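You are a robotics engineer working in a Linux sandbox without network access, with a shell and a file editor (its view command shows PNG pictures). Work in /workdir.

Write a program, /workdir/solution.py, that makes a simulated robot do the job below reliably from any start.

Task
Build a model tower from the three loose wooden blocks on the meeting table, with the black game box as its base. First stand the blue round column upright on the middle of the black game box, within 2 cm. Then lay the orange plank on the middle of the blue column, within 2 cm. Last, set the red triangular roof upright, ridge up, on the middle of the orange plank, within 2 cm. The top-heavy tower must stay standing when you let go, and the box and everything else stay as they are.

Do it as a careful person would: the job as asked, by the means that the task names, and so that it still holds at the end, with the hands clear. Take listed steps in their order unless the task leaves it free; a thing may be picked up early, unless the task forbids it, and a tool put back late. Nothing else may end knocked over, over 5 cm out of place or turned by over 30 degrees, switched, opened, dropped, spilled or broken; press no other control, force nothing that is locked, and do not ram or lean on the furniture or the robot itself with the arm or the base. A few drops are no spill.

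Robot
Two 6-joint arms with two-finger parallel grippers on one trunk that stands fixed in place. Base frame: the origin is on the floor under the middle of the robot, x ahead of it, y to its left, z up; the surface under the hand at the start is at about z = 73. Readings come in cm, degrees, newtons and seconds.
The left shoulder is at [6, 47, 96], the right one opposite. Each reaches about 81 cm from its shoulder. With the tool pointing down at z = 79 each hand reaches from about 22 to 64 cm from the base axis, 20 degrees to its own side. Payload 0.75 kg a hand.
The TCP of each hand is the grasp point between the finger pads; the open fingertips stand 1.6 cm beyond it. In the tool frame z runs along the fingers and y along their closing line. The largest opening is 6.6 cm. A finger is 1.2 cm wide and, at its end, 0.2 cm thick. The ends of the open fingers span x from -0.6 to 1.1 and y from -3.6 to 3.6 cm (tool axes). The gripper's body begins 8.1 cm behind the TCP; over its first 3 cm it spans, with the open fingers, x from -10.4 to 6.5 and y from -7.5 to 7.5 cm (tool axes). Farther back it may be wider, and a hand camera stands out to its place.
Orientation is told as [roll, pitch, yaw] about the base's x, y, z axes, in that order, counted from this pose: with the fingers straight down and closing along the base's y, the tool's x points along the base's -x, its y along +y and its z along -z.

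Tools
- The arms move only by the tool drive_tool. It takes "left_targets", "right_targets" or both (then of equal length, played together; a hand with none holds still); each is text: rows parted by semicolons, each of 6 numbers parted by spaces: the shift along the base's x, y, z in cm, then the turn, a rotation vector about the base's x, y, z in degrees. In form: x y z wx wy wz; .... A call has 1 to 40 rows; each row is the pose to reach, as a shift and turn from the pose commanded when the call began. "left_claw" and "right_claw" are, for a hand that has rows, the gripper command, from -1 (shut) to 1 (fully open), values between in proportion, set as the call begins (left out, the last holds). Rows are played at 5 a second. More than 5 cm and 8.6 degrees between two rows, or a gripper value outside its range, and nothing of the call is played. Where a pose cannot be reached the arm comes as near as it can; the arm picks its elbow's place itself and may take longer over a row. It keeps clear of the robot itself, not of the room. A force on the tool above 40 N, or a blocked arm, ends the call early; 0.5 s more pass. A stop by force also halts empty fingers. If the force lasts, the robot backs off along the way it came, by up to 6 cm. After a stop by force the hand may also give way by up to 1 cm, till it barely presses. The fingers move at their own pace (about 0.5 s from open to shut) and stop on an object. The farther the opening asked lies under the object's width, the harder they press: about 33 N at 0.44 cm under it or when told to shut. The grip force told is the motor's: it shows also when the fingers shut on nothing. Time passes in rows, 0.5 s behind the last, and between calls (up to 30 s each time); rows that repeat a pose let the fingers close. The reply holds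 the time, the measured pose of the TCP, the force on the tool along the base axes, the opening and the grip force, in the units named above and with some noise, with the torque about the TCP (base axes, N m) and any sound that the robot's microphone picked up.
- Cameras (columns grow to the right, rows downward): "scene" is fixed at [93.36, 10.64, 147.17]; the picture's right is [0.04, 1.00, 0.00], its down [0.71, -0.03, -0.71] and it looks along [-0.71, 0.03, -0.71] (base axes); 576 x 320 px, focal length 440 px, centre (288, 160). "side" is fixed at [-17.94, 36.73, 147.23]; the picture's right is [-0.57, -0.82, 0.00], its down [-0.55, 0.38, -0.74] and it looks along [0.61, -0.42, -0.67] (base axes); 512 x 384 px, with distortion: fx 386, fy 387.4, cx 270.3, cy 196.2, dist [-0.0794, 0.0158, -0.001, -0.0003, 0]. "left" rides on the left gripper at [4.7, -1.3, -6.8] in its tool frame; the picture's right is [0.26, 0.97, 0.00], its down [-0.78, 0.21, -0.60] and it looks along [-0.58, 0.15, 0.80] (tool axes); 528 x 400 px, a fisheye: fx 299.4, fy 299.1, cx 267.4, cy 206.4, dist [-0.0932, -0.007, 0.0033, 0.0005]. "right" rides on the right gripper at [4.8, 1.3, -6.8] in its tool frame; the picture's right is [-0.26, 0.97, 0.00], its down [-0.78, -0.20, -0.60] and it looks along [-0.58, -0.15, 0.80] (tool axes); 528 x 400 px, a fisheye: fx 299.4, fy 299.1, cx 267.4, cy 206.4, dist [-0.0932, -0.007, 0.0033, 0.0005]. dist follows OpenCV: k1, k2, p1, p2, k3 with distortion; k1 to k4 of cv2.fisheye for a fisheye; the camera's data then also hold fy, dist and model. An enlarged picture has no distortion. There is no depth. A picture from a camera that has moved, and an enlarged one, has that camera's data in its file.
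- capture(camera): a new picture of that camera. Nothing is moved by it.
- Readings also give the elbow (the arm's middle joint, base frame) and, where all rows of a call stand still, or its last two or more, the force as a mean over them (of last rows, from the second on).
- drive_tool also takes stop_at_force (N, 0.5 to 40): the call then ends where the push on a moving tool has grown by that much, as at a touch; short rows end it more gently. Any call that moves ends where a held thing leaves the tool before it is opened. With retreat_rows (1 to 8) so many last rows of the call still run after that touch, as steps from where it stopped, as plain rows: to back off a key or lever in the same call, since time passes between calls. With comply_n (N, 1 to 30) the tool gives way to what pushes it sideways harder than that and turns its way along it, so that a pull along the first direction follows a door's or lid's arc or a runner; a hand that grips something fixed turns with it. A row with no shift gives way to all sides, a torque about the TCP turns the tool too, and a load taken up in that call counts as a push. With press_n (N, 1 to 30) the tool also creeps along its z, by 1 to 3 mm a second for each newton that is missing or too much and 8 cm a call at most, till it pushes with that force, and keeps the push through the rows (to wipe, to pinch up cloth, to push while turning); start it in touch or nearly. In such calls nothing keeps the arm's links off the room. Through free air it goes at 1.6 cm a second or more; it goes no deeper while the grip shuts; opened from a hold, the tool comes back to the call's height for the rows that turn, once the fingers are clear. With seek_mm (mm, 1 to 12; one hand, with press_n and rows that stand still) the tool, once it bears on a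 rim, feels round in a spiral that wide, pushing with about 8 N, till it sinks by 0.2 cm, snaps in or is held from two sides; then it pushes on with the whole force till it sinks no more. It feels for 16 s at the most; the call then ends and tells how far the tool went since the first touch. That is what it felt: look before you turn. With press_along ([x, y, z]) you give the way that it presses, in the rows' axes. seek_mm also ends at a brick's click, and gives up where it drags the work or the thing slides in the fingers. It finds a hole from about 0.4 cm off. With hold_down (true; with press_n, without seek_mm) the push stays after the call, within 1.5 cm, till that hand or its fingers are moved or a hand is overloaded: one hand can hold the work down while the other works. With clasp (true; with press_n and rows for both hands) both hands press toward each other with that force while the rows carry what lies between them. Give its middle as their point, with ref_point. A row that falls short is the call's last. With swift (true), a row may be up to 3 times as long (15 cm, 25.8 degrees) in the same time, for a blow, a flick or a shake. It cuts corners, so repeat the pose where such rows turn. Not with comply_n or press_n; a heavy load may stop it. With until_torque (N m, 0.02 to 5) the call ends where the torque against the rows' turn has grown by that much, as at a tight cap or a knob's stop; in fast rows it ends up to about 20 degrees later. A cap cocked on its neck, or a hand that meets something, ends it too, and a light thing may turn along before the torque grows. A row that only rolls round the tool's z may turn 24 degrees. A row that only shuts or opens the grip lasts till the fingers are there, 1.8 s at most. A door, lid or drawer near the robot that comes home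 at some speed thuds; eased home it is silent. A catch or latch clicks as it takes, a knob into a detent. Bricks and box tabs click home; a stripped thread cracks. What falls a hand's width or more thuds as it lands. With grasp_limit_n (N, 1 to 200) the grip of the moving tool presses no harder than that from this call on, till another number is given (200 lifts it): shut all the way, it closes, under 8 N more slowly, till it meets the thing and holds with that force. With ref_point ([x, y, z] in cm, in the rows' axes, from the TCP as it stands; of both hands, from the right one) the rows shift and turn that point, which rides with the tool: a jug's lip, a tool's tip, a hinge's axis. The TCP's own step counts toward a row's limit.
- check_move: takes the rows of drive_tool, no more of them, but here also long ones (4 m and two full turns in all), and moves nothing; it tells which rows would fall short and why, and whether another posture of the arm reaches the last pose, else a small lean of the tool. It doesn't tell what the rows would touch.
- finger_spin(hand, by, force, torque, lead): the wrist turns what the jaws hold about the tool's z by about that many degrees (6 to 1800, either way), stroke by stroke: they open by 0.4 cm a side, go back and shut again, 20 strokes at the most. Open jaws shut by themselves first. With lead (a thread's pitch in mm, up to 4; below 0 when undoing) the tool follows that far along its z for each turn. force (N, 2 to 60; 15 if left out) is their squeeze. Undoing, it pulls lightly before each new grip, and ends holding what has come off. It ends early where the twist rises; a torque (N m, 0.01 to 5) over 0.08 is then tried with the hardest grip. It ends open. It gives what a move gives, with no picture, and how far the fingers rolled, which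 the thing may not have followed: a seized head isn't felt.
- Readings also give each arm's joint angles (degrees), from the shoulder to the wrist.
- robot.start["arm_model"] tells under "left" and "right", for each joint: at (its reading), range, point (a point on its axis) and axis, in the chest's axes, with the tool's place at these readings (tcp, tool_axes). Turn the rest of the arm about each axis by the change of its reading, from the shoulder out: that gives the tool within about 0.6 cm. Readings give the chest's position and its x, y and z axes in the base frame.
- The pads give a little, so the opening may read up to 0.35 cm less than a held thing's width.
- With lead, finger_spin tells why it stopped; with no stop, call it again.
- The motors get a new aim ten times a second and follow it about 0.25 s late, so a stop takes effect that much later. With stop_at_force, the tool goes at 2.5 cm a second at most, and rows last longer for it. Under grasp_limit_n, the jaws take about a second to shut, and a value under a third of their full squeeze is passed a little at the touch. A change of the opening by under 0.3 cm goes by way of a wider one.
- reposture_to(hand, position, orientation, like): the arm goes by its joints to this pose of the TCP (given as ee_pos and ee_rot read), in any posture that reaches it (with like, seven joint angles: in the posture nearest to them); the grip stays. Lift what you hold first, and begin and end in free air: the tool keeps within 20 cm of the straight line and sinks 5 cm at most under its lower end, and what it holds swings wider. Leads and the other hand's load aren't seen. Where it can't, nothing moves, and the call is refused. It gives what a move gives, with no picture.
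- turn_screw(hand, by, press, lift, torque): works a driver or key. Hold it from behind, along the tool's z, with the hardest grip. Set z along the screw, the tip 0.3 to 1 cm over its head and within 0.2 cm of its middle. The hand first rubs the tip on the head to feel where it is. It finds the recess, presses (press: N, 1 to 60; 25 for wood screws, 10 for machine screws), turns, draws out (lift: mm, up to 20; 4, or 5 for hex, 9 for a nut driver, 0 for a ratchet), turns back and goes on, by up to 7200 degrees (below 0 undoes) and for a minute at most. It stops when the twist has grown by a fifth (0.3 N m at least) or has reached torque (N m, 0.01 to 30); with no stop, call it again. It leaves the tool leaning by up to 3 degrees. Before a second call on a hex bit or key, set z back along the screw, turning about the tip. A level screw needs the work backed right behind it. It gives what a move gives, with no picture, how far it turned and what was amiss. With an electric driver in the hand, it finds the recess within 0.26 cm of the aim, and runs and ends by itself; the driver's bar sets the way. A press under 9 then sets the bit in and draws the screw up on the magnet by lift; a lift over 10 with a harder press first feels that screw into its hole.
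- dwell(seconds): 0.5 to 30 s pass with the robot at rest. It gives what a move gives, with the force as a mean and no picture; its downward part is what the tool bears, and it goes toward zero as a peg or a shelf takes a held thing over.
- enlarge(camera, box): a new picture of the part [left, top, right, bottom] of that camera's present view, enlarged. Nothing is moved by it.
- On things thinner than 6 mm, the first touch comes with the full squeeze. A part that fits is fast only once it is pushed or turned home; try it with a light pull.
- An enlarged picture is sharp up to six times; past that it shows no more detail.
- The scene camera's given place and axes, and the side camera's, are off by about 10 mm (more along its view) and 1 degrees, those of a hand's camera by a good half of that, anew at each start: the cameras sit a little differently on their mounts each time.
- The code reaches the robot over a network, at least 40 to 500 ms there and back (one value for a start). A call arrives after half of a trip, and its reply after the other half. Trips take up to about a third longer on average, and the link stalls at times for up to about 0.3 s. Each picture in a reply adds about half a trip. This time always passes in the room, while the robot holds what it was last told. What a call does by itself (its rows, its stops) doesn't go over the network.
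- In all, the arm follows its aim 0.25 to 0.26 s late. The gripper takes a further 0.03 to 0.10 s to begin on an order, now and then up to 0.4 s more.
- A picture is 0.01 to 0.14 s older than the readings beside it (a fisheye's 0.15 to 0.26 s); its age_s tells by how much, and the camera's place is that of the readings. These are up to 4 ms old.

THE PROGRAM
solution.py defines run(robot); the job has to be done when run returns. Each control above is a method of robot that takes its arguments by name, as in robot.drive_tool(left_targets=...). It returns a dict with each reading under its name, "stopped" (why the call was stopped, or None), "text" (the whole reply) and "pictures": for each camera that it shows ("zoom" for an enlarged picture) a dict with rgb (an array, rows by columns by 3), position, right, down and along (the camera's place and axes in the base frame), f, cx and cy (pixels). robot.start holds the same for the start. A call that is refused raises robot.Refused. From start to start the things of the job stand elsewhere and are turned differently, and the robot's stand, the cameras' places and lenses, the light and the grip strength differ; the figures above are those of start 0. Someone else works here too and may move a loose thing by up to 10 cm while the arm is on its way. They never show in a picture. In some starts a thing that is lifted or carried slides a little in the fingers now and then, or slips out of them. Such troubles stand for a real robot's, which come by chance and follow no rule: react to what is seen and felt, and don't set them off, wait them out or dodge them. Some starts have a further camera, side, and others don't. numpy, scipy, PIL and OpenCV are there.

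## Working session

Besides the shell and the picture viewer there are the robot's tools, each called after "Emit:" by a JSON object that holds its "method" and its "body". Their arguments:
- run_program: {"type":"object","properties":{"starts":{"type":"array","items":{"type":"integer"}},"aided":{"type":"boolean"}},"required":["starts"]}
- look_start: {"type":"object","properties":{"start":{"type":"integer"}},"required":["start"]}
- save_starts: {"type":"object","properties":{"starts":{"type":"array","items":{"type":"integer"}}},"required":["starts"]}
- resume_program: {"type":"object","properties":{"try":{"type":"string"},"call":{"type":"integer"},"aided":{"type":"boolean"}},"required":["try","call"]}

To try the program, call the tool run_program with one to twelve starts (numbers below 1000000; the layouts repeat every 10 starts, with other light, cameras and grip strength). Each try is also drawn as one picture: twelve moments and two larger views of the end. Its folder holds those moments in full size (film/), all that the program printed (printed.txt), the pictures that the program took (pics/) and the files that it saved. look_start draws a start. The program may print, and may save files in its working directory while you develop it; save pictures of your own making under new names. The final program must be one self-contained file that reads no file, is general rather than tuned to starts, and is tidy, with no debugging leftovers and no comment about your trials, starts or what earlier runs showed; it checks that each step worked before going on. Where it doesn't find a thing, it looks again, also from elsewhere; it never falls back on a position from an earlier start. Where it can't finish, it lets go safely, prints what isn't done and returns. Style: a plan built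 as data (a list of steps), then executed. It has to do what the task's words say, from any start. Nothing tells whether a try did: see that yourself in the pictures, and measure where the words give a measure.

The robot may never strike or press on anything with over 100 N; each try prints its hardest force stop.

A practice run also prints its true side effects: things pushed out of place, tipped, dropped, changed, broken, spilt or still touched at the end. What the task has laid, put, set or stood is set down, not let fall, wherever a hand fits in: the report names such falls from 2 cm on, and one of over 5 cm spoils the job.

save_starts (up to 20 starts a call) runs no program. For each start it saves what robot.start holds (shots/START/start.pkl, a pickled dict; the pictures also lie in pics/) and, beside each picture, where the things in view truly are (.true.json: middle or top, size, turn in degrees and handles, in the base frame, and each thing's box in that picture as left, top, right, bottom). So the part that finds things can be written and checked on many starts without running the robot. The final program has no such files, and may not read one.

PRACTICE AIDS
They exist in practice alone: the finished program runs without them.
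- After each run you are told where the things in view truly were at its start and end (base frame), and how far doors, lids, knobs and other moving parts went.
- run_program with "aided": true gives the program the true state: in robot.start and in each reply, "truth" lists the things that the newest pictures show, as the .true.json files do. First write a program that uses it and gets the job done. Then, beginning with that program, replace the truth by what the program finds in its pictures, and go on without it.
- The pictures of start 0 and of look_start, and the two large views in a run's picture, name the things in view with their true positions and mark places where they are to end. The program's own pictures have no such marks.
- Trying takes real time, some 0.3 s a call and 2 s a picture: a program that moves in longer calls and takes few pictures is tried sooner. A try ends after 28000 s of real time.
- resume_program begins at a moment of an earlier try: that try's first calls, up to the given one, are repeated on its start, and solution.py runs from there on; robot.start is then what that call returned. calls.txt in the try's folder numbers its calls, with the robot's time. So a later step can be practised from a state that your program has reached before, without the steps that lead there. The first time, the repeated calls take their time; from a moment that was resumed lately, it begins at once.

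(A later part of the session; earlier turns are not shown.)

```bash
cd /workdir && cat src/p6_arm.py src/p7_plan.py
```

```text
# ---------------------------------------------------------------- the arms

PINCH = np.array([0.35, 0.0, 1.1])      # where the fingertips grip, in the tool frame
WRIST = np.array([0.0, 0.0, -20.0])
ARM_LENGTH = 60.6                       # from the shoulder to the wrist
FULLY_OPEN = 6.6
SAG = 2.0                               # how far the tool trails below its command when it rises
STAND_OFF = pose([1.5, 0, -8.0])        # from a grip to where the hand looks at it, in the tool frame
HAND_BODY = np.vstack([cuboid((-3.5, 0, 3.5), np.linspace(-7.5, 7.5, 6), (-12, -8.1)),
                       cuboid((-10.4, -7), (-3, 0, 3), (-14, -11, -8.1)),
                       cuboid((3.5, 6.2), (-3, 0, 3), (-10, -6.7)),
                       cuboid((-3.5, 3.5), (-3.5, 0, 3.5), (-23, -19, -15.5))])
FINGER_BODY = np.array([[-0.14, 0.3, 1.63], [0.87, 0.3, 1.63], [-1.0, 0.3, -0.7], [1.3, 1.3, -0.7],
                        [-1.8, 0.5, -3.0], [1.8, 2.3, -3.0], [-3.0, 0.8, -5.5], [3.0, 3.1, -5.5]])


def posture(shoulder, poses):
    """For poses of a tool: the arm's stretch, the wrist's three angles and points of the forearm."""
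    wrist, fingers = apply(poses, WRIST), poses[..., :3, 2]
    line, stretch = unit(wrist - shoulder), norm(wrist - shoulder)
    level = unit(np.cross(UP, line))
    bend = np.arccos(np.minimum(stretch / ARM_LENGTH, 1))[..., None]
    forearm = line * np.cos(bend) + np.cross(level, line) * np.sin(bend)
    hinge = unit(np.cross(forearm, fingers))
    angles = (angle_about(forearm, level, hinge), angle_about(hinge, forearm, fingers),
              angle_about(fingers, hinge, poses[..., :3, 1]))
    points = [wrist - back * forearm + 3 * (side * level - UP) for back in (5, 10, 15) for side in (-1, 1)]
    return stretch, angles, np.stack(points, -2)


def hand_pose(pinch, yaw, lean):
    """The tool's pose with the fingertips at a point, facing `yaw` and leaning forward by `lean`."""
    return pose(pinch, rot([0, 0, yaw]) @ rot([0, -lean, 0]) @ FINGERS_DOWN) @ pose(-PINCH)


def blend(start, end, shares, anchor=PINCH, spin=0.0):
    """Poses between two poses; the anchor goes straight, and `spin` adds a full turn either way."""
    yaw = wrap(bearing(end[:3, 1]) - bearing(start[:3, 1])) + spin
    rest = turn_of(rot([0, 0, -yaw]) @ end[:3, :3] @ start[:3, :3].T)
    shares = np.asarray(shares, float)[:, None]
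    axes = rot(shares * yaw * UP) @ rot(shares * rest) @ start[:3, :3]
    return pose((1 - shares) * apply(start, anchor) + shares * apply(end, anchor), axes) @ pose(-anchor)


def paced(path, stride, turn):
    """The path in even steps, no longer than `stride` cm and `turn` degrees."""
    steps = np.array([step_between(*pair) for pair in zip(path, path[1:])])
    ticks = np.r_[0, np.cumsum(np.maximum(norm(steps[:, :3]) / stride, norm(steps[:, 3:]) / turn) + 1e-6)]
    count = int(np.ceil(ticks[-1]))
    places = np.interp(np.linspace(0, ticks[-1], count + 1), ticks, np.arange(len(path)))
    starts = np.minimum(places.astype(int), len(steps) - 1)
    return np.array([moved(path[start], steps[start] * (place - start)) for start, place in zip(starts, places)])


class Errors:
    """How a tool lies against its reading: by a lasting part, and one that changes with the posture."""

    LASTING = (0.6, 0.6, 0.3, 2.0, 2.3, 1.2, 4.0)   # a shift; turns about the arm's axes and the tool's z
    PASSING = (0.4, 0.4, 0.35, 1.1, 1.1, 1.1)
    MEMORY = 40.0                                   # the way over which the passing part is forgotten

    def __init__(self, shoulder):
        self.shoulder = shoulder
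        self.unknown = doubt_of(self.LASTING + self.PASSING)
        self.values, self.covariance = np.zeros(len(self.unknown)), self.unknown

    def step(self, tool):
        return self._effect(tool) @ self.values

    def doubt(self, tool):
        return self._effect(tool) @ self.covariance @ self._effect(tool).T

    def learn(self, tool, correction, doubt):
        """Takes in a correction of the tool's pose, and the doubt that remains after it."""
        gain = self.covariance @ self._effect(tool).T @ np.linalg.inv(self.doubt(tool))
        self.values = self.values + gain @ correction
        self.covariance = self.covariance + gain @ (doubt - self.doubt(tool)) @ gain.T

    def fade(self, step):
        """Allows for a move of the tool."""
        way = 0.5 + norm(step[:3]) + 0.3 * norm(step[3:])
        kept = np.repeat([1, np.exp(-way / self.MEMORY)], [len(self.LASTING), len(self.PASSING)])
        self.values = kept * self.values
        self.covariance = np.outer(kept, kept) * self.covariance + (1 - kept ** 2) * self.unknown

    def _effect(self, tool):
        ahead = unit((apply(tool, WRIST) - self.shoulder) * [1, 1, 0])
        axes = np.array([ahead, np.cross(UP, ahead), UP, tool[:3, 2]])
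        turns = np.hstack([np.radians(np.cross(axes, 12 * tool[:3, 2])), axes])
        return np.hstack([np.eye(6, 3), turns.T, np.eye(6)])


class Hand:
    """One arm with its gripper and camera. Its poses are true ones, as far as pictures have told."""

    def __init__(self, robot, side):
        self.robot, self.side = robot, side
        self.sign = 1 if side == "left" else -1
        self.shoulder = np.array([6.0, 47.0 * self.sign, 96.0])
        self.errors = Errors(self.shoulder)
        self.lead = np.zeros(6)         # of the command against the reading
        self.load = None                # the block that it holds
        self.hold = None                # that block's pose in the tool frame
        self.parked = False
        self.reading = np.eye(4)
        self._read(robot.start)
        self.last_view = None
        self.mount = None
        self.mounts = []                # the camera's place as judged from pictures of the open fingers

    @property
    def pose(self):
        return moved(self.reading, self.errors.step(self.reading))

    @property
    def doubt(self):
        return self.errors.doubt(self.reading)

    @property
    def play(self):
        """How far the tool may lie beside where it is believed to."""
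        return np.sqrt(np.trace(self.doubt[:2, :2]))

    def learn(self, view):
        """Takes in where a view of its camera has shown the tool to be."""
        correction = step_between(self.reading, view.carrier) - self.errors.step(self.reading)
        self.errors.learn(self.reading, correction, view.doubt)

    def calibrate(self, picture):
        told = inverse(self.reading) @ told_pose(picture)
        mount, support = fit_mount(picture, told, self.opening)
        self.mounts.append((step_between(told, mount), support ** 8))
        steps, weights = zip(*self.mounts)
        self.mount = moved(told, np.average(steps, 0, np.add(weights, 1e-6)))

    def capture(self):
        self._read(self.robot.dwell(seconds=0.5))
        self._check_load()
        return self.robot.capture(camera=self.side)["pictures"][self.side]

    def view(self, picture, screens):
        view = self.last_view = View(picture, self.pose, self.doubt, self.mount)
        view.screens, view.held = screens, (self.load, self.hold) if self.load else None
        Fingers(self.opening).cover(view)
        return view

    def follow(self, path):
        """Moves along a path through free air, and comes to rest on or a little above its end."""
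        path = paced(path, *((1.6, 5.0) if self.load else (2.5, 7.0)))[1:]
        start = moved(self.reading, self.lead)
        shares = np.linspace(1, 0, len(path) + 1)[1:]
        leads = np.outer(shares, self.lead * [1, 1, 0, 1, 1, 1]) + [0, 0, SAG, 0, 0, 0]
        commands = [moved(self._as_read(frame), lead) for frame, lead in zip(path, leads)]
        for first in range(0, len(commands), 24):
            batch = commands[first:first + 24]
            self._drive([step_between(start, command) for command in batch])
            start = batch[-1]
            if norm(self.reading[:3, 3] - start[:3, 3]) > 5:
                raise Trouble(f"the {self.side} arm fell short of its path")

    def ease(self, goal, stride=1.0, tolerance=0.15, tries=3):
        """Closes in on a pose in short steps, each corrected by the readings, unless it has sunk past it."""
        count = int(np.ceil(norm(apply(goal, PINCH) - apply(self.pose, PINCH)) / stride + 1e-6))
        for index, stage in enumerate(blend(self.pose, goal, np.minimum(np.arange(count + tries) + 1, count) / count)):
            miss = step_between(self.reading, self._as_read(stage))
            if index >= count and (miss[2] > 0.3 or norm(miss[:3]) < tolerance and norm(miss[3:]) < 1.2):
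                break
            if norm(miss[:3]) > stride + 5:
                raise Trouble(f"the {self.side} arm does not follow")
            rows = int(max(norm(miss[:3]) / 1.0, norm(miss[3:]) / 3.0)) + 1
            self._drive([miss * (row + 1) / rows for row in range(rows)])

    def touch_down(self, gap, patience=1.0):
        """Sinks till the held block is felt to rest, and says whether it does.

        Friction holds the arm up as well, so before the gap is closed the command has to go on
        in vain by as much as `patience`.
        """
        floor, pressed = self.reading[2, 3] - gap, 0.0
        while self.reading[2, 3] > floor - 1.4:
            height = self.reading[2, 3]
            step = np.clip(height - floor - 0.1, 0.2, 0.4)
            self._drive([np.r_[-step * UP, 0, 0, 0]])
            sunk = height - self.reading[2, 3]
            pressed = pressed + step - sunk if sunk < step / 2 else 0.0
            if pressed > (patience if self.reading[2, 3] > floor + 0.15 else 0.1):
                if pressed > 0.45:
                    self._drive([np.r_[(pressed - 0.2) * UP, 0, 0, 0]])
                return True
        return False

    def back_off(self):
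        self.follow(np.array([self.pose, self.pose @ STAND_OFF]))

    def shut(self):
        self._drive(np.zeros((5, 6)), claw=-1)

    def take_up(self, block, frame):
        """Notes that it holds a block that lay in this pose; the fingers have squared and centred it."""
        hold = inverse(self.pose) @ frame
        across = hold[:3, 1] * np.sign(hold[1, 1] or 1)
        turn = unit(np.cross(across, [0, 1, 0])) * np.degrees(np.arccos(min(across[1], 1)))
        middle = apply(hold, block.middle) * [1, 0, 1]
        self.load, self.hold = block, pose(middle, rot(turn) @ hold[:3, :3]) @ pose(-block.middle)

    def release(self):
        self.load = self.hold = None
        self._drive(np.zeros((4, 6)), claw=1)

    def _as_read(self, true_pose):
        return moved(true_pose, -self.errors.step(true_pose))

    def _drive(self, rows, claw=None):
        command = moved(moved(self.reading, self.lead), rows[-1])
        order = {f"{self.side}_targets": "; ".join(" ".join(f"{value:.3f}" for value in row) for row in rows)}
        if claw is not None:
            order[f"{self.side}_claw"] = claw
        self.parked = False
        try:
            reply = self.robot.drive_tool(**order)
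        except self.robot.Refused as refusal:
            raise Trouble(f"a move was refused: {refusal}") from refusal
        self._read(reply)
        self.lead = np.clip(step_between(self.reading, command), [-1.2, -1.2, -1, -4, -4, -4], [1.2, 1.2, 3, 4, 4, 4])
        if reply["stopped"]:
            self.lead = np.zeros(6)
        self._check_load()
        if reply["stopped"]:
            raise Trouble(f"the {self.side} arm was stopped: {reply['stopped']}")

    def _check_load(self):
        if self.load and self.opening < 1.5:
            lost, self.load, self.hold = self.load, None, None
            raise Trouble(f"the {lost.name} is no longer between the fingers")

    def _read(self, reply):
        turn = Rotation.from_euler("xyz", reply[f"{self.side}_ee_rot"], degrees=True).as_matrix()
        before, self.reading = self.reading, pose(reply[f"{self.side}_ee_pos"], turn @ FINGERS_DOWN)
        self.errors.fade(step_between(before, self.reading))
        self.opening = float(reply[f"{self.side}_grip_width"])


# ---------------------------------------------------------------- choosing grips and paths

UNFIT = 100.0                           # the cost of anything that can't be done
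RELAY_COST = 4.0                        # of putting a block down on the way and gripping it anew
HOVER = 4.0                             # how high over its place a block is first held


def excess(value, fine, limit, weight):
    """A cost that grows from nothing at `fine` to `weight` at `limit`, past which it is unfit."""
    share = np.maximum((value - fine) / (limit - fine), 0)
    return weight * share ** 2 + UNFIT * (share > 1)


@dataclass
class Leg:
    """One carry: a hand takes a block with a grip (the tool in the block's frame) and puts it down."""
    hand: Hand
    block: Block
    grip: np.ndarray
    spot: np.ndarray            # a pose on the table to put it down in; None for the tower
    cost: float


class Planner:
    """Weighs poses of a hand by the arm's reach and by their distance from things."""

    def __init__(self, hands, poses, room):
        self.hands, self.poses, self.room = hands, poses, room
        self.unrest = 0.0               # chance in the costs, so that what has failed is tried otherwise
        self.dice = np.random.default_rng(0)

    def cost(self, hand, tools, aside=None):
        """The cost of each pose of the tool. `aside` is a block that the fingers are meant to reach."""
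        stretch, (roll, pitch, twist), forearm = posture(hand.shoulder, tools)
        cost = (excess(stretch, 53.5, 58.5, 3) + excess(stretch, 32, 26, 2) + excess(abs(roll), 45, 100, 2)
                + excess(pitch, 30, 14, 2) + excess(pitch, 105, 120, 2) + excess(abs(twist), 40, 168, 0.8))
        chosen = cost < UNFIT
        tools = tools[chosen]
        fingers = FINGER_BODY + [0, FULLY_OPEN / 2, 0]
        fingers = apply(tools, np.vstack([fingers, fingers * [1, -1, 1]]))
        body = apply(tools, HAND_BODY)
        extra = excess(self._gap(body, aside), 3.5, 0.8, 2) + excess(self._gap(fingers, aside), 1.5, 0.1, 1.2)
        extra += 12 * self.room.danger_at(np.concatenate([fingers, body], -2)).max(-1) ** 1.5
        extra += 3 * self.room.danger_at(forearm[chosen]).max(-1) ** 1.5
        cost[chosen] += extra
        return cost

    def _gap(self, points, aside=None):
        gap = points[..., 2].min(-1) - TABLE_Z
        for block, frame in self.poses.items():
            if block is not aside:
                gap = np.minimum(gap, block.gap(frame, points).min(-1))
        return gap

    def approach_cost(self, hand, tools, block, putting):
        """The cost of taking a block at each pose of the tool, or of putting it down there."""
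        cost = np.full(tools.shape[:-2], 3 * UNFIT)
        lean = tilt_of(-tools[..., :3, 2])
        possible = (lean < 56) & (abs(tools[..., 2, 1]) < 0.2)
        tools = tools[possible]
        stages = [tools, tools @ STAND_OFF] + [moved(tools, HOVER * UP)] * putting
        costs = np.array([self.cost(hand, stage, block) for stage in stages])
        cost[possible] = 0.6 * costs[0] + 0.4 * costs.max(0) + 0.6 * (lean[possible] / 45) ** 4
        return cost

    def places(self, block, base):
        """The poses of a block on the middle of its base, and the cost of each."""
        middle = apply(self.poses[base], [0, 0, base.height])
        yaws = np.arange(0, 360, 10.0)
        frames = pose(middle, rot(np.outer(yaws + bearing(self.poses[base][:3, 0]), UP)))
        cost = 1.0 * np.sin(np.radians(yaws)) ** 2 * (base is PLANK)
        return (frames @ block.flips[:, None]).reshape(-1, 4, 4), np.tile(cost, len(block.flips))

    @staticmethod
    def grips(block):
        """Grips across the block's width at every lean, and their costs; skew and off-centre ones cost more."""
        choices = [(along, skew, lean) for along in ([0, 2] if block is PLANK else [0])
                   for skew in ([0] if block.round else [0, -12, 12, -22, 22, -32, 32])
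                   for lean in np.arange(-180, 180, 7.5) if skew == 0 or abs(lean) < 56]
        grips = [hand_pose([along, 0, block.grip_height], skew, lean) for along, skew, lean in choices]
        costs = [0.8 * along + 0.4 * (skew != 0) + abs(skew) / 9 for along, skew, _ in choices]
        return np.array(grips), np.array(costs)

    def next_leg(self, block, base):
        """The carry to the tower; or to a spot of the table, where that makes the rest much easier.

        With no base, it is the carry to the handiest spot of the table.
        """
        grips, grip_cost = self.grips(block)
        takes = self._costs(block, block.alike(self.poses[block]), grips, False) + grip_cost
        legs, puts = [], np.zeros((len(self.hands), len(grips)))
        if base:
            frames, frame_cost = self.places(block, base)
            puts = (self._costs(block, frames, grips, True) + frame_cost[:, None]).min(1)
            legs.append(self._leg(block, grips, takes + puts[:, None]))
        if not legs or legs[0].cost > RELAY_COST + 1:
            for spot, tilts in self._table_poses(block):
                level = self._costs(block, block.alike(spot), grips, True).min(1)
                onward = (level + grip_cost + puts).min() + RELAY_COST
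                legs.append(self._leg(block, grips, takes + level[:, None] + onward, spot))
                for tilt in tilts:
                    tilted = block.tilted(spot, tilt)
                    there = self._costs(block, block.alike(tilted), grips, True).min(1) + abs(tilt) / 10
                    legs.append(self._leg(block, grips, takes + there[:, None] + onward, tilted))
                    puts = np.minimum(puts, there + onward)
        return self._fittest(legs, block)

    def nudge(self, block):
        """Where an open finger stands ready to push a block that lies on its side over onto its foot."""
        beside = pose([0, 1.2, block.height + 0.8 - FULLY_OPEN / 2], rot([-90, 0, 0]))
        grips = beside @ [hand_pose(np.zeros(3), yaw, lean) for yaw in (0, 180) for lean in range(-45, 46, 15)]
        costs = self._costs(block, block.alike(self.poses[block]), grips, False)
        return self._fittest([self._leg(block, grips, costs)], block)

    def _costs(self, block, frames, grips, putting):
        """The costs by hand, pose of the block and grip."""
        return np.array([self.approach_cost(hand, frames[:, None] @ grips, block, putting) for hand in self.hands])

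    def _leg(self, block, grips, costs, spot=None):
        costs = self._stirred(costs)
        side, source, grip = np.unravel_index(np.argmin(costs), costs.shape)
        return Leg(self.hands[side], block, block.alike(np.eye(4))[source] @ grips[grip], spot, costs.min())

    @staticmethod
    def _fittest(legs, block):
        if not any(leg.cost < UNFIT for leg in legs):
            raise Trouble(f"neither hand can get at the {block.name} and take it to its place")
        return min(legs, key=lambda leg: leg.cost)

    def _table_poses(self, block):
        """Poses to put a block down in on the way, each with the tilts from which it may settle into it.

        A tumbled block may have to be turned farther than a wrist allows in one go.
        """
        frame = self.poses[block]
        spots = self.room.spots({other: there for other, there in self.poses.items() if other is not block})
        reach = np.max([norm(spots - hand.shoulder) for hand in self.hands], 0)
        spots = spots[np.argsort(reach + 0.3 * norm(spots - frame[:3, 3]))[:60]]
        yaws = range(0, 180, 30)
        if abs(frame[2, 2]) > 0.9:
            return [(block.resting(0, spot, yaw), []) for spot in spots[::2] for yaw in yaws[:1 if block.round else 6]]
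        tilts = [] if block.round else [-60, -40, 40, 60]
        return [(block.resting(rest, spot, yaw), [] if rest else tilts)
                for rest in (0, 1) for spot in spots[::6] for yaw in (range(0, 360, 45) if rest else yaws)]

    def aside(self, block, near):
        """Steady poses for a block that is only to be put down on the table, and the cost of each."""
        frames = np.array([block.resting(rest, spot, yaw) for spot in self.room.spots(self.poses)[::3]
                           for rest in range(len(block.rests)) for yaw in range(0, 360, 30)]).reshape(-1, 4, 4)
        frames = frames[apply(frames, block.middle)[:, 2] < TABLE_Z + 3]
        cost = 0.05 * norm(frames[:, :2, 3] - near[:2]) + 5.0 * (frames[:, 2, 2] < 0.9)
        return (frames @ block.flips[:, None]).reshape(-1, 4, 4), np.tile(cost, len(block.flips))

    def best_place(self, hand, frames, frame_cost=0.0):
        """Of the poses for the block in the hand, the handiest; None if none can be reached."""
        tools = frames @ inverse(hand.hold)
        yaw = wrap(bearing(tools[:, :3, 1]) - bearing(hand.pose[:3, 1]))
        cost = self.approach_cost(hand, tools, hand.load, True) + frame_cost + 0.3 * abs(yaw) / 180
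        return frames[np.argmin(self._stirred(cost))] if np.any(cost < UNFIT) else None

    def vantage(self, hand, base, tool):
        """A pose beside this one from which the hand's camera sees a base past the held block."""
        side = unit(tool[:3, 1] * [1, 1, 0])
        stands = np.array([moved(tool, across * side + ahead * np.cross(side, UP))
                           for across in (-9, -6, 6, 9) for ahead in (-3, 0, 3, 6)])
        view, shown = copy(hand.last_view), []
        for view.carrier in stands:
            shown.append(base.looks(view, self.poses[base])[0])
        cost = self.cost(hand, stands) - 4 * np.array(shown) + 0.03 * norm(stands[:, :3, 3] - hand.pose[:3, 3])
        return stands[np.argmin(self._stirred(cost))]

    def _stirred(self, cost):
        return cost + self.unrest * self.dice.random(cost.shape)

    def route(self, hand, goal):
        """The best path to a pose: up or back, across at some height, straight or in a bow, and down."""
        start, shares = hand.pose, np.linspace(0, 1, 25)
        side = np.cross(UP, unit(goal[:3, 3] - start[:3, 3]))
        heights = np.arange(min(apply(start, PINCH)[2], apply(goal, PINCH)[2]), 104, 2.5)
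        paths = []
        for back, spin, anchor in product((0, 6), (0, 360, -360), (PINCH, WRIST)):
            direct = blend(start @ pose(-back * UP), goal, shares, anchor, spin)
            if abs(np.diff(posture(hand.shoulder, direct)[1][2])).max() > 180:
                continue
            for bow, height in product((0, -7, 7, -14, 14), heights if len(heights) else [0]):
                across = direct.copy()
                across[:, :3, 3] += bow * np.outer(np.sin(np.pi * shares), side)
                across[:, 2, 3] += np.maximum(0, height - apply(across, PINCH)[:, 2])
                across = self._within_reach(hand, across)
                paths.append(np.concatenate([blend(start, direct[0], [0, 0.5]), blend(direct[0], across[0], [0, 0.33, 0.67]),
                                             across, blend(across[-1], goal, [0.33, 0.67, 1])]))
        if not paths:
            raise Trouble(f"the {hand.side} wrist can't turn that far")
        paths = np.array(paths)
        cost = self.cost(hand, paths)
        front = apply(paths, [PINCH + [0, 3.5, 0.5], PINCH + [0, -3.5, 0.5]])
        if hand.load:
            front = apply(paths @ hand.hold, hand.load.cores[::len(hand.load.cores) // 30])
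            cost += 12 * self.room.danger_at(front).max(-1) ** 1.5
        cost += excess(self._gap(front), 3.5, -0.5, 8)
        travelled = np.cumsum(norm(np.diff(apply(paths, [PINCH, WRIST]), axis=1)).mean(-1), -1)
        steps = np.diff(travelled, prepend=0)
        set_out = np.logical_or.accumulate(cost[:, 1:] < UNFIT, -1) & (travelled > 3) | (travelled > 10)
        amid = set_out & (travelled < travelled[:, -1:] - 3)
        total = 0.04 * np.sum((cost[:, 1:] + 0.6) * steps, -1) + 0.3 * np.max(cost[:, 1:] * amid, -1)
        best = np.argmin(total)
        if np.max(cost[best, 1:] * amid[best]) >= UNFIT:
            raise Trouble(f"there is no free path for the {hand.side} hand")
        return paths[best]

    @staticmethod
    def _within_reach(hand, tools):
        line = apply(tools, WRIST) - hand.shoulder
        pulled = tools.copy()
        pulled[:, :2, 3] -= np.maximum(0, norm(line) - 58.0)[:, None] * unit(line[:, :2])
        return pulled
```

```bash
cd /workdir && cat src/p2_lid.py src/p3_fingers.py src/p5_room.py
```

```text
# ---------------------------------------------------------------- the box's lid

class Lid:
    """The print on the lid, from the lid's middle: x along the title, y toward it."""

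    BLACK, SKY, SUN, TITLE = (40, 40, 40), (225, 195, 150), (225, 180, 60), (130, 128, 122)
    HILLS = [(60, 115, 65), (205, 205, 200), (50, 85, 150)]
    STATIONS = [-12.55, -8.33, -4.05, 0.1, 4.35, 8.6, 12.75]
    RIDGES = [[3.87] * 7,
              [-0.5, -0.35, 0.2, -0.62, -1.75, -0.33, -0.97],
              [-3.47, -3.3, -2.05, -3.55, -2.95, -1.6, -2.25],
              [-3.47, -5.25, -3.42, -5.92, -5.33, -6.12, -5.45],
              [-8.42] * 7]
    SUN_MIDDLE, SUN_RADII = np.array([3.85, 1.15]), np.array([2.3, 1.25])
    TITLE_CORNERS = [(-10.7, 4.95), (10.95, 4.95), (10.95, 8.65), (-10.7, 8.65)]

    def __init__(self):
        ridges = [np.column_stack([self.STATIONS, ridge]) for ridge in self.RIDGES]
        bands = [self.BLACK, self.SKY, *self.HILLS, self.BLACK]
        angles = np.linspace(0, 2 * np.pi, 25)
        sun = self.SUN_MIDDLE + self.SUN_RADII * np.column_stack([np.cos(angles), np.sin(angles)])
        self.patches = [(np.vstack([upper, lower[::-1]]), colour)
                        for upper, lower, colour in zip(ridges, ridges[1:], bands[1:])]
        self.patches += [(sun, self.SUN), (np.array(self.TITLE_CORNERS), self.TITLE)]
        borders = [(ridge, above, below) for ridge, above, below in zip(ridges, bands, bands[1:])]
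        for upper, lower, colour in zip(ridges, ridges[1:], bands[1:]):
            borders += [([upper[0], lower[0]], colour, self.BLACK),
                        ([upper[-1], lower[-1]], self.BLACK, colour)]
        borders.append((sun, self.SUN, self.SKY))
        rows = []
        for line, left, right in borders:
            for start, end in zip(line, line[1:]):
                if norm(end - start) > 0.2:
                    points, tangents = along_line([*start, 0], [*end, 0], 0.4, trim=0.05)
                    rows += [(p, t, left, right) for p, t in zip(points, tangents)]
        self.points, self.tangents, self.left, self.right = (np.array(c, float) for c in zip(*rows))

    def template(self, cell):
        """The lid seen from above, rows along y and columns along x."""
        fine = 8 / cell
        width, height = np.round(BOX_SIZE[:2] / cell).astype(int)
        image = np.full((height * 8, width * 8, 3), self.BLACK, np.float32)
        for corners, colour in self.patches:
            cv2.fillPoly(image, [np.int32((corners + BOX_SIZE[:2] / 2) * fine)], colour)
        return cv2.resize(image, (width, height), interpolation=cv2.INTER_AREA)

    def edges(self, view, frame, reach):
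        """Where the print's borders are found, within `reach` pixels of where they should be."""
        scan = Scan(view, apply(frame, self.points), self.tangents @ frame[:3, :3].T, reach, BOX)
        left, right = self.left[scan.kept], self.right[scan.kept]
        wanted = unit(left - right)[:, None]
        contrast = scan.ahead(scan.colours) - scan.behind(scan.colours)
        likeness = np.sum(unit(contrast) * wanted, -1)
        for side, colour in ((scan.ahead, left), (scan.behind, right)):
            likeness -= 0.5 * np.maximum(0, norm(tint(side(scan.colours)) - tint(colour)[:, None]) - 0.3)
        return scan.best(np.sum(scan.slope * wanted, -1), np.clip((likeness - 0.7) / 0.2, 0, 1))


def tint(colours):
    """Colours apart from their brightness; dark ones count as grey."""
    mean = colours.mean(-1, keepdims=True)
    return (colours - mean) / (mean + 40)


# ---------------------------------------------------------------- fitting shapes to pictures

@dataclass
class Edges:
    """Points of a shape, and how far along the normals they were found in a picture."""
    points: np.ndarray
    normals: np.ndarray
    offsets: np.ndarray
    weights: np.ndarray         # from 0 to 1: how surely each was found
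    shares: np.ndarray          # from 0 to 1: how much each counts; little if foreshortened or in glare


class Scan:
    """Colour profiles across a shape's edges; they run to the left of each edge's direction."""

    def __init__(self, view, points, tangents, reach, shape=None, side=3):
        """Edges are sought within `reach` pixels, and the colours beside them `side` pixels off."""
        pixels = view.pixels(points)
        self.kept = view.shows(pixels, points) & view.sees(points, shape)
        self.points, pixels = points[self.kept], pixels[self.kept]
        way = (view.pixels(self.points + 0.05 * tangents[self.kept]) - pixels) / 0.05
        self.normals = unit(np.column_stack([way[:, 1], -way[:, 0]]))
        self.reach, self.side = reach, side
        self.marks = np.arange(-reach - side, reach + side + 1.0)
        self.pixels = pixels[:, None] + self.marks[:, None] * self.normals[:, None]
        self.colours = view.sample(self.pixels)
        self.slope = gaussian_filter1d(self.colours, 0.8, axis=1, order=1, mode="nearest") * side / 3
        dazzle = np.clip((self.colours[:, reach:-reach].min((1, 2)) - 170) / 50, 0, 0.9)
        self.shares = np.minimum(1, 1.2 * norm(way) / view.scale(self.points)) * (1 - dazzle)
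        shown = view.shows(self.pixels, self.points[:, None])
        self.usable = shown & self.ahead(shown) & self.behind(shown) & (abs(self.marks) <= reach)

    def ahead(self, values):
        return np.roll(values, -self.side, axis=1)

    def behind(self, values):
        return np.roll(values, self.side, axis=1)

    def best(self, strength, likeness):
        """Each profile's most fitting peak of strength."""
        before, after = np.roll(strength, 1, axis=1), np.roll(strength, -1, axis=1)
        peak = self.usable & (strength >= before) & (strength > after) & (strength > 1.5)
        quality = peak * likeness * strength ** 2 / (strength ** 2 + 5.0 ** 2)
        chosen = np.argmax(quality * np.exp(-0.7 * (self.marks / self.reach) ** 2), axis=1)
        at = np.arange(len(chosen)), chosen
        bend = np.minimum(before[at] - 2 * strength[at] + after[at], -1e-6)
        offsets = self.marks[chosen] + np.clip(0.5 * (before[at] - after[at]) / bend, -0.5, 0.5)
        return Edges(self.points, self.normals, offsets, quality[at], self.shares)


@dataclass
class Fit:
    """A shape as fitted to a view."""
    view: View                  # at its corrected place
    pose: np.ndarray
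    doubt: np.ndarray           # about that pose
    found: float                # how many of the shape's edge points were found
    sought: float               # how many are in view

    @property
    def support(self):
        return self.found / max(1, self.sought)


def fit(view, shape, frame, slack, reaches, start=None):
    """Moves a shape within its slack, and the view's carrier within its doubt, till the edges agree.

    The carrier sets out from `start`, if that is given.
    """
    priors = view.carrier, frame
    firmness = np.linalg.inv(block_diag(view.doubt, doubt_of(slack)))
    view = copy(view)
    view.carrier = view.carrier if start is None else start
    for reach in reaches:
        edges = shape.edges(view, frame, reach)
        here = view.pixels(edges.points)
        pull = np.column_stack([np.sum((view.pixels(edges.points + 0.01 * axis) - here) * edges.normals, -1)
                                for axis in np.eye(3)]) / 0.01
        jacobian = np.hstack([-pull, -np.radians(np.cross(edges.points - view.carrier[:3, 3], pull)),
                              pull, np.radians(np.cross(edges.points - frame[:3, 3], pull))])
        drift = np.r_[step_between(priors[0], view.carrier), step_between(priors[1], frame)]
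        step = np.zeros(12)
        for scale in np.geomspace(0.7 * reach, max(0.7, 0.12 * reach), 6):
            trust = edges.weights * np.maximum(edges.shares, 0.5) / (1 + ((edges.offsets - jacobian @ step) / scale) ** 2) ** 1.5
            weighted = jacobian.T * trust / (3.0 ** 2 * max(1, scale))
            doubt = np.linalg.inv(weighted @ jacobian + firmness)
            step = doubt @ (weighted @ edges.offsets - firmness @ drift)
        view.carrier, frame = moved(view.carrier, step[:6]), moved(frame, step[6:])
    view.doubt = doubt[:6, :6]
    edges = shape.edges(view, frame, 4)
    near = abs(edges.offsets) < np.maximum(1.5, 0.09 * view.scale(edges.points))
    return Fit(view, frame, doubt[6:, 6:], edges.shares[near & (edges.weights > 0.15)].sum(), edges.shares.sum())


def narrowing(reach, rounds=5):
    """Search ranges in pixels for the rounds of a fit."""
    return (*np.geomspace(np.clip(reach, 4, 45), 3, rounds).round().astype(int), 3)


LID = Lid()


def top_view(view, middle, half, cell, height, shape):
    """The picture laid onto a level square, rows along y and columns along x, and what it shows."""
    marks = np.arange(-half + cell / 2, half, cell)
    x, y = np.meshgrid(middle[0] + marks, middle[1] + marks)
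    points = np.stack([x, y, np.full_like(x, height)], -1)
    pixels = view.pixels(points)
    return view.sample(pixels).astype(np.float32), view.shows(pixels, points) & view.sees(points, shape)


def lid_candidates(view, middle, half, cell=0.5):
    """The likeliest poses of the lid in a view, from matching its print at every turn."""
    def relief(colours, shown):
        layers = np.dstack([2 * tint(colours), np.log(colours.mean(-1) + 40)]).astype(np.float32)
        weight = np.float32(shown)[..., None]

        def around(values):
            return (cv2.GaussianBlur(values * weight, (0, 0), 2 / cell)
                    / (cv2.GaussianBlur(weight, (0, 0), 2 / cell)[..., None] + 1e-3))

        layers = (layers - around(layers)) * weight
        return layers / np.sqrt(around(layers ** 2).sum(-1, keepdims=True) + 0.1 ** 2)

    image = relief(*top_view(view, middle, half, cell, LID_Z, BOX))
    template = LID.template(cell)
    template = relief(template, np.ones(template.shape[:2]))
    centre = (len(image) - 1) / 2
    peaks = []
    for yaw in range(0, 360, 5):
        turned = cv2.warpAffine(image, cv2.getRotationMatrix2D((centre, centre), yaw, 1), image.shape[:2])
        _, score, _, corner = cv2.minMaxLoc(cv2.matchTemplate(turned, template, cv2.TM_CCORR))
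        offset = (np.add(corner, (np.array(template.shape[1::-1]) - 1) / 2) - centre) * cell
        peaks.append((score, pose([*middle[:2], LID_Z], rot([0, 0, yaw])) @ pose([*offset, 0])))
    return [frame for _, frame in sorted(peaks, key=lambda peak: -peak[0])[:6]]


def find_lid(view, believed):
    """The lid as fitted in a view, where it is believed to be or anywhere else; None if not there."""
    def poses():
        if believed is not None:
            yield believed
        yield from lid_candidates(view, WORK_MIDDLE, 55)

    for frame in poses():
        lid = fit(view, LID, frame, (3, 3, 1e-3, 1e-3, 1e-3, 8), narrowing(16))
        if lid.found >= 100 and lid.support >= 0.5:
            return lid
    return None


def align(view, lid, start=None):
    """The view at the place that the lid's print tells; None if too little of that is made out."""
    loose, fits = copy(view), []
    for loose.doubt in (view.doubt, 16 * view.doubt):
        rough = fit(loose, LID, lid, FIRM, narrowing(max(8, 2.5 * loose.play(lid[:3, 3])), 7), start)
        fits.append(fit(view, LID, lid, FIRM, narrowing(4, 2), rough.view.carrier))
    best = max(fits, key=lambda result: result.found)
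    step = step_between(view.carrier, best.view.carrier)
    likely = start is not None or step @ np.linalg.solve(view.doubt + doubt_of([0.25] * 6), step) < 6 ** 2
    return best.view if likely and best.found >= 25 and best.support >= 0.55 else None


# ---------------------------------------------------------------- the fingers

class Fingers:
    """The outline of both fingers as the hand's camera sees it, in the tool frame."""

    # x, y beyond the pad, z: down the edge that is far from the camera, over the tip, and up again
    OUTLINE = np.array([[-1.76, 0.46, -3.0], [-0.14, 0.03, 1.63], [0.87, 0.03, 1.63], [0.87, 0.2, 1.63],
                        [1.79, 2.22, -3.0]])
    KNUCKLE = np.array([[2.9, 2.6, -4.6], [2.6, 3.0, -6.0], [-1.0, 3.0, -7.5], [-3.0, 0.8, -6.5]])

    def __init__(self, opening):
        self.opening = opening

    def _placed(self, corners, side):
        return (corners + [0, self.opening / 2, 0]) * [1, side, 1]

    def edges(self, view, frame, reach):
        lines = []
        for side in (-1, 1):
            outline = self._placed(self.OUTLINE, side)[::side]
            lines += [along_line(start, end, 0.12, trim=0.05) for start, end in zip(outline, outline[1:])]
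        points, tangents = (np.vstack(part) for part in zip(*lines))
        scan = Scan(view, apply(frame, points), tangents @ frame[:3, :3].T, reach)
        inner, outer = scan.behind(scan.colours), scan.ahead(scan.colours)
        grey = np.clip((0.3 - norm(tint(inner))) / 0.15, 0, 1) * np.clip((170 - inner.mean(-1)) / 60, 0, 1)
        unlike = np.clip(np.maximum(norm(tint(outer)) / 0.25, outer.mean(-1) / 60 - 1.5), 0.2, 1)
        return scan.best(norm(scan.slope), grey * unlike)

    def cover(self, view):
        """Marks the fingers in a view of their own hand."""
        mask = np.zeros(view.fingers.shape, np.uint8)
        for side in (-1, 1):
            corners = self._placed(np.vstack([self.OUTLINE, self.KNUCKLE]), side)
            line = np.vstack([along_line(start, end, 0.2)[0]
                              for start, end in zip(corners, np.roll(corners, -1, axis=0))])
            cv2.fillPoly(mask, [np.int32(view.pixels(apply(view.carrier, line)))], 1)
        view.fingers, view.opening = cv2.dilate(mask, np.ones((5, 5))) > 0, self.opening


def fit_mount(picture, told_mount, opening):
    """Where a hand's camera truly sits, judged by the fingers in its picture, and how sure that is."""
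    view = View(picture, told_mount, doubt_of((0.6, 0.6, 0.6, 0.4, 0.4, 0.4)))
    fits = [fit(view, Fingers(opening), np.eye(4), FIRM, narrowing(30, 6), moved(told_mount, shift))
            for shift in np.vstack([np.zeros(3), 0.45 * np.eye(3), -0.45 * np.eye(3)])]
    best = max(fits, key=lambda result: result.support)
    return best.view.carrier, best.support


# ---------------------------------------------------------------- free space

class Room:
    """Where a hand may be. Space is free from where a camera saw table or floor through it, upward."""

    CELL = 1.5
    LOW, HIGH = np.array([9.0, -63.0, TABLE_Z]), np.array([90.0, 63.0, 116.0])

    def __init__(self):
        marks = [np.arange(low, high, self.CELL) for low, high in zip(self.LOW, self.HIGH)]
        self.cells = np.stack(np.meshgrid(*marks, indexing="ij"), -1)
        self.ground = self.cells[:, :, 0]
        self.free = self.cells[..., 0] < PLATE.high[0] + 5
        self.taken = np.zeros(self.ground.shape[:2], bool)      # some other thing was seen there
        self.wood = np.zeros_like(self.taken)                   # the table's top was seen there
        self.danger = np.zeros(self.free.shape)

    def add(self, view):
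        """Takes in a view; the known things that screen it count as free, as they are avoided anyway."""
        wood, bare, coloured = self._classify(view)
        pixels = view.pixels(self.cells)
        shown = view.shows(pixels)
        column, row = np.moveaxis(np.clip(pixels + 0.5, 0, view.size - 1).astype(int), -1, 0)
        self.free |= shown & bare[row, column] & (self.cells[..., 2] < view.camera[2, 3] - 3)
        on_ground = shown[..., 0] & view.sees(self.ground)
        self.wood |= on_ground & wood[row, column][..., 0]
        self.taken |= on_ground & coloured[row, column][..., 0]
        for block, frame in view.screens.items():
            self.free[..., 0] |= block.gap(frame, self.ground) < 1.5
        filled = ~np.logical_or.accumulate(self.free, axis=2)
        self.danger = gaussian_filter(filled * np.where(self.taken, 1.0, 0.3)[..., None], 1.0)

    def danger_at(self, points):
        index = np.moveaxis((points - self.LOW) / self.CELL, -1, 0)
        return map_coordinates(self.danger, index, order=1, mode="nearest")

    def spots(self, poses):
        """Places on the table with room for a block and a hand."""
        inland = distance_transform_edt(np.pad(self.wood, 1))[1:-1, 1:-1] * self.CELL
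        spots = self.ground[::2, ::2][inland[::2, ::2] > 5.5]
        for block, frame in poses.items():
            spots = spots[block.gap(frame, spots) > 6.0]
        return spots

    @staticmethod
    def _classify(view):
        """The pixels that show the table's wood, those that show table or floor, and all but greys."""
        red, green, blue = np.moveaxis(cv2.GaussianBlur(view.rgb, (0, 0), 1.5), -1, 0)
        redness = (red - green) / (red + 20)
        wood = (redness > 0.27) & (redness < 0.47) & (green > blue)
        level = np.percentile(red[wood], 60) if wood.any() else 255
        bare = (redness / 0.37 + 0.8 * blue / level > 1.05) & (redness < 0.47) & ~view.fingers
        bare = cv2.morphologyEx(np.uint8(bare), cv2.MORPH_CLOSE, np.ones((3, 3)))
        count, parts = cv2.connectedComponents(cv2.morphologyEx(bare, cv2.MORPH_OPEN, np.ones((5, 5))))
        on_table = np.bincount(parts[wood], minlength=count) > 0.015 * wood.size
        bare = on_table[parts] & (parts > 0)
        return wood & bare, bare, abs(red - blue) > 0.2 * (red + 20)
```

```bash
cd /workdir && cat src/rec.py src/mess.py dev.py t_start.py t_a.py t_looks.py; ls runs
```

```text
# ================================================================ development recorder
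import pickle, time, traceback, sys
np.set_printoptions(precision=2, suppress=True, linewidth=200)
LOG = []; TRUTH = {}; CLOCK = [0]; LAST = {}
NAMES = {'toy column': COLUMN, 'toy plank': PLANK, 'toy roof': ROOF, 'game box': BOX}
class Rec:
    def __init__(s, r): s._r = r; s.start = r.start; s.Refused = r.Refused
    def __getattr__(s, k):
        f = getattr(s._r, k)
        def g(**a):
            rep = f(**a); CLOCK[0] += 1
            LOG.append(('call', k, a, rep if k == 'capture' else {n: v for n, v in rep.items() if n != 'pictures'}))
            if 'truth' in rep and k == 'capture':
                TRUTH.clear(); TRUTH.update({NAMES[t['name']]: t for t in rep['truth'] if t['name'] in NAMES and (t['name'] != 'game box' or t['size'][0] == 28)})
            if k != 'capture' and rep.get('pictures'): LAST['pics'] = LAST.get('pics', 0) + 1
            if k == 'drive_tool' and (rep.get('sound') or 'heard' in rep['text']): say('   sound', rep.get('sound'), [l for l in rep['text'].split('\n') if 'heard' in l])
            return rep
        return g
def say(*a): print('%3d' % CLOCK[0], *a, flush=True)
def _desc(h, t):
    st, an, _ = posture(h.shoulder, t); yaw = bearing(t[:3, 1]) - 90; lean = np.degrees(np.arcsin(t[:3, 2] @ rot([0, 0, yaw])[:, 0]))
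    return f'{apply(t, PINCH).round(1)} yaw {wrap(yaw):.0f} lean {lean:.0f} d {st:.1f} q {np.round(an)}'
def _cmp(sc, block, frame):
    if block not in TRUTH: return ''
    t = TRUTH[block]; c = apply(frame, (block.low + block.high) / 2)
    if BOX in TRUTH:
        b = TRUTH[BOX]; c = apply(pose([*b['centre'][:2], 77], rot([0, 0, b['yaw']])) @ inverse(sc.poses[BOX]), c)
    return f"err{'' if BOX in TRUTH else '(abs)'} {c - t['centre']} tilt {tilt_of(frame[:3, 2]):.1f}/{t['tilt']}"
def wrapm(cls, name, after):
    f = getattr(cls, name)
    def g(self, *a, **k):
        r = f(self, *a, **k); after(self, r, *a, **k); return r
    setattr(cls, name, g)
_fit = fit
def fit(view, shape, *a, **k):
    r = _fit(view, shape, *a, **k); LAST.setdefault(type(shape).__name__, []).append((r.found, r.sought)); return r
_sight = sight
def sight(*a):
    r = _sight(*a); LAST.setdefault('sight', []).append(r); return r
_look = Scene.look
def look(sc, hand):
    for k in ('Lid', 'Centred', 'sight', 'Block'): LAST[k] = []
    st = dict(side=hand.side, errors=(hand.errors.values, hand.errors.covariance), mount=hand.mount, load=hand.load and hand.load.name, hold=hand.hold, poses={b.name: p for b, p in sc.poses.items()})
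    try: r = _look(sc, hand)
    finally:
        st.update(reading=hand.reading, opening=hand.opening, after=hand.pose, doubt=hand.doubt, hold2=hand.hold); LOG.append(('look', st))
    e = hand.errors.step(hand.reading); roll = e[3:] @ hand.reading[:3, 2]
    say(f'   look {hand.side[0]} lid', ' '.join('%d/%d' % x for x in LAST['Lid'][:3]) + '.' * len(LAST['Lid'][3:]), f'roll {roll:.1f} off {e[:3].round(1)} {(e[3:] - roll * hand.reading[:3, 2]).round(1)} sd {np.trace(hand.doubt[:2, :2]) ** .5:.2f}',
        f'load {[round(float(a / max(b, 1)), 2) for a, b in LAST["Centred"][:2]]} max {max(a / max(b, 1) for a, b in LAST["Centred"]):.2f} of {len(LAST["Centred"])} w {hand.opening:.2f} mid {apply(hand.hold, hand.load.middle)} ' + _cmp(sc, hand.load, hand.pose @ hand.hold) if hand.load else '')
    return r
Scene.look = look
def _insp(sc, r, hand, block):
    s = max(LAST['sight'], key=lambda s: s.credit); LOG.append(('inspect', block.name, s.pose, s.view.carrier, s.credit))
    say(f'     inspect {block.name} {r} credit {s.credit:.2f} shown {s.shown:.2f} pinch {apply(inverse(s.pose) @ hand.pose, PINCH)}', _cmp(sc, block, s.pose))
wrapm(Scene, 'inspect', _insp)
wrapm(Scene, 'survey', lambda sc, r, *a: (LOG.append(('survey', {b.name: p for b, p in sc.poses.items()}, sc.cameras, [(h.pose, h.mount, h.opening) for h in sc.hands])), say('survey', {b.name[-6:]: (p[:3, 3].round(1).tolist(), round(bearing(p[:3, 0])), round(tilt_of(p[:3, 2]))) for b, p in sc.poses.items() if b is not PLATE}, 'cpu', round(time.process_time()))))
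wrapm(Planner, 'next_leg', lambda pl, leg, *a: say(f'LEG {leg.block.name} {leg.hand.side} cost {leg.cost:.1f} skew {0 if leg.block.round else wrap(bearing(leg.grip[:3, 1]) - 90, 180):.0f}', _desc(leg.hand, pl.poses[leg.block] @ leg.grip), '' if leg.spot is None else f'RELAY {leg.spot[:2, 3]}'))
wrapm(Planner, 'best_place', lambda pl, f, hand, *a: say('  place', None if f is None else _desc(hand, f @ inverse(hand.hold))))
wrapm(Planner, 'vantage', lambda pl, f, hand, base, tool: say('  vantage', (f - tool)[:3, 3]))
wrapm(Planner, 'route', lambda pl, p, hand, goal: (LOG.append(('route', hand.side, p)), say(f'  route {hand.side[0]} worst {pl.cost(hand, p[3:-2]).max():.1f} top {apply(p, PINCH)[:, 2].max():.0f}')))
wrapm(Hand, 'ease', lambda h, r, goal, *a, **k: say('     eased, miss', step_between(h.pose, goal).round(2)))
wrapm(Hand, 'shut', lambda h, r: say('   shut', h.opening))
_td = Hand.touch_down
def td(h, gap, *a):
    p = h.pose; r = _td(h, gap, *a); say(f'   touch_down {r} gap {gap:.2f} moved', step_between(p, h.pose)); return r
Hand.touch_down = td
wrapm(Builder, 'put', lambda b, r, *a: say('  PUT', [round(float(b.scene.offset(s.block, s.base)), 2) for s in PLAN]))
_run = run
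def run(robot):
    LOG.append(('start', robot.start))
    try: _run(Rec(robot))
    except Exception: traceback.print_exc(file=sys.stdout)
    finally:
        say('cpu', round(time.process_time()), 'extra pics', LAST.get('pics'))
        pickle.dump(LOG, open('log.pkl', 'wb'))


# ================================================================ practice: tumble the blocks first
def lay(b, block, tilt=None, model=None):
    pl = b.planner; grips, gc = pl.grips(block)
    keep = np.array([abs(g[1, 1]) > .99 for g in grips]); grips, gc = grips[keep], gc[keep]
    takes = pl._costs(block, block.alike(b.poses[block]), grips, False) + gc
    spots = pl.room.spots({o: f for o, f in b.poses.items() if o is not block})
    spots = spots[np.argsort(norm(spots - b.poses[block][:3, 3]) + norm(spots - [40, 0, 73]))[:16:2]]
    legs = []
    for s in spots:
        for yaw in range(0, 360, 45):
            f = block.tilted(block.resting(0, s, yaw), tilt)
            legs.append(pl._leg(block, grips, takes + pl._costs(block, block.alike(f), grips, True).min(1)[:, None], f))
    leg = pl._fittest(legs, block); say('LAY', block.name, leg.cost)
    if b.reach(leg):
        b.grip(leg.hand, block); b.put_on_table(leg.hand, block.alike(leg.spot)); return True

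def mess(robot):
    b = Builder(robot, PLAN)
    for block in (ROOF, PLANK, COLUMN):
        for _ in range(3):
            try:
                if lay(b, block, 90): break
            except Trouble as t:
                say('mess trouble', t); b.finish(); b.look_round()
    b.look_round()
    say('=========== MESS DONE')
    b.scene.decoys = {block: [] for block in LOOSE}
    b.work(); b.finish(); print(b.open_steps())
_run = mess
import glob, pickle, json, sys, time
src=''.join(open(f).read() for f in sorted(glob.glob('/workdir/src/p[0-9]*.py')))
exec(compile(src,'/workdir/all_src.py','exec')); open('/workdir/all_src.py','w').write(src)
np.set_printoptions(precision=2,suppress=True,linewidth=200)
def load(n):
    s=pickle.load(open(f'/workdir/shots/{n}/start.pkl','rb')); T={}
    for f in glob.glob(f'/workdir/shots/{n}/pics/*.true.json'):
        for t in json.load(open(f))['things']:
            if t['name']=='game box' and t['size'][0]!=28: continue
            T[t['name']]=t
    return s,T
def true_lid(T):
    t=T['game box']; return pose([*t['centre'][:2],77],rot([0,0,t['yaw']]))
def grid(ims,nc,w,path='/workdir/view/a.png'):
    ims=[cv2.resize(np.clip(a,0,255).astype(np.uint8),(w,int(a.shape[0]*w/a.shape[1])),interpolation=cv2.INTER_AREA) for a in ims]
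    h=max(a.shape[0] for a in ims)
    ims=[np.pad(a,((0,h-a.shape[0]),(0,0),(0,0))) for a in ims]
    while len(ims)%nc: ims.append(ims[0]*0)
    cv2.imwrite(path,np.vstack([np.hstack(ims[i:i+nc]) for i in range(0,len(ims),nc)])[...,::-1])
BL={'toy column':COLUMN,'toy plank':PLANK,'toy roof':ROOF}
def true_block(t): return pose([*t['centre'][:2],t['foot_top_z'][0]],rot([0,0,t['yaw']]))
class FakeRobot:
    def __init__(s,st): s.start=st
NB={b.name:b for b in (*LOOSE,BOX,PLATE)}
def log_of(run): return pickle.load(open(glob.glob(f'/workdir/runs/{run}*/log.pkl')[0],'rb'))
def looks_of(run):
    """dict(call, picture, state, truth, inspect) for each look of a run"""
    out=[]; n=0; pics={}; tr=None
    for e in log_of(run):
        if e[0]=='call':
            n+=1
            if e[1]=='capture': pics.update(e[3]['pictures']); tr=e[3].get('truth')
        elif e[0]=='look': out.append(dict(call=n,pic=pics[e[1]['side']],st=e[1],truth=tr,inspect=None))
        elif e[0]=='inspect': out[-1]['inspect']=e[1:]
    return out
def view_of(L):
    st=L['st']; v=View(L['pic'],st['after'],st['doubt'],st['mount']); Fingers(st['opening']).cover(v); v.screens={NB[k]:p for k,p in st['poses'].items()}
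    if st['load'] and st['hold2'] is not None: v.held=NB[st['load']],st['hold2']
    return v
def draw(view,shapes,label='',k=2,gamma=.7):
    im=cv2.resize(255*(np.clip(view.rgb,0,255)/255)**gamma,None,fx=k,fy=k).astype(np.uint8)
    cs,_=cv2.findContours(np.uint8(view.fingers),cv2.RETR_LIST,cv2.CHAIN_APPROX_SIMPLE)
    cv2.drawContours(im,[c*k for c in cs],-1,(0,255,255),1)
    for shape,frame in shapes:
        e=shape.edges(view,frame,4); tol=np.maximum(1.5,.09*view.scale(e.points))
        for p,o,w,t in zip(view.pixels(e.points),e.offsets,e.weights,tol):
            cv2.circle(im,tuple(np.int32((p+.5)*k)),2,(0,255,0) if abs(o)<t and w>.15 else (255,255,0) if w>.15 else (255,0,255),-1)
    cv2.putText(im,label,(5,30),0,1,(255,255,0),2)
    return im

def surveys_of(run):
    """for each survey: call, views as they were after it, poses, truth"""
    out=[]; n=0; pics={}; tr={}
    for e in log_of(run):
        if e[0]=='start': pics.update(e[1]['pictures'])
        if e[0]=='call':
            n+=1
            if e[1]=='capture':
                pics.update(e[3]['pictures']); tr.update({t['name']:t for t in e[3].get('truth',[])})
        elif e[0]=='survey':
            P={NB[k]:p for k,p in e[1].items()}; views={k:View(pics[k],c[0]) for k,c in e[2].items()}
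            for side,(p,m,o) in zip(('left','right'),e[3]):
                views[side]=View(pics[side],p,mount=m); Fingers(o).cover(views[side])
            for v in views.values(): v.screens=P
            out.append(dict(call=n,views=views,poses=P,truth=dict(tr)))
    return out
from dev import *
out={}
for n in map(int,sys.argv[1:]):
    s,T=load(n); t=time.time(); b=Builder(FakeRobot(s),PLAN); P=b.poses; R=b.scene.room
    msg=f'{n} lid {step_between(true_lid(T),P[BOX])[[0,1,5]]}' if 'game box' in T else ''
    for k,bl in BL.items():
        f=P.get(bl); msg+=f' | {k[4:]} '+('NONE' if f is None else '?' if k not in T else f'{step_between(true_block(T[k]),f)[:2]} {tilt_of(f[:3,2]):.0f}')
    print(msg,'| cams',{k:round(float(np.trace(d[:3,:3])**.5),2) for k,(c,d) in b.scene.cameras.items()},'rolls',np.array([h.errors.values[5] for h in b.hands]),round(time.time()-t),flush=True)
    out[n]=(R.free,R.taken,R.wood,R.danger,{k.name:p for k,p in P.items()})
pickle.dump(out,open(f'rooms{sys.argv[1]}.pkl','wb'))
from dev import *
S=surveys_of('009_start10'); f=[s for s in S if s['call']==232][0]['poses'][PLANK]; ims=[]
g=[s for s in S if s['call']==221][0]['poses'][PLANK]
for s in S:
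    if s['call'] not in (131,197,221,232): continue
    s['poses'].pop(PLANK,None)
    for k,v in s['views'].items():
        r=sight(v,PLANK,[f],1.05); r2=sight(v,PLANK,[g],1.05)
        pk=colour_peaks(v,PLANK,WORK_MIDDLE,45,TABLE_Z,8)
        print(s['call'],k,'%.2f'%r.credit,np.array(PLANK.looks(v,r.pose)),'false %.2f'%r2.credit,[round(float(norm(p[:2]-[64.1,13])),1) for p in pk])
        if s['call'] in(131,221): ims.append(draw(v,[(PLANK,r.pose),(PLANK,g)],f"{s['call']} {k}"))
grid(ims,len(ims)//2,620)
from dev import *
want=[int(a) for a in sys.argv[2:]]; ims=[]
for L in looks_of(sys.argv[1]):
    if L['call'] not in want: continue
    v=view_of(L); st=L['st']; ins=L['inspect']
    gs=[(LID,v.screens[BOX])]
    if v.held: gs.append((NB[st['load']],v.carrier@st['hold2']))
    if ins: gs.append((NB[ins[0]],v.carrier@inverse(ins[2])@ins[1])); print(L['call'],ins[3],np.array(gs[-1][0].looks(v,gs[-1][1])))
    ims.append(draw(v,gs,str(L['call'])))
grid(ims,3 if len(ims)>4 else 2,620 if len(ims)>4 else 800)
002_start0
003_start5
005_start0
006_start0
006_start1
007_start2
007_start3
007_start4
007_start5
008_start6
008_start7
008_start8
008_start9
009_start10
009_start15
```

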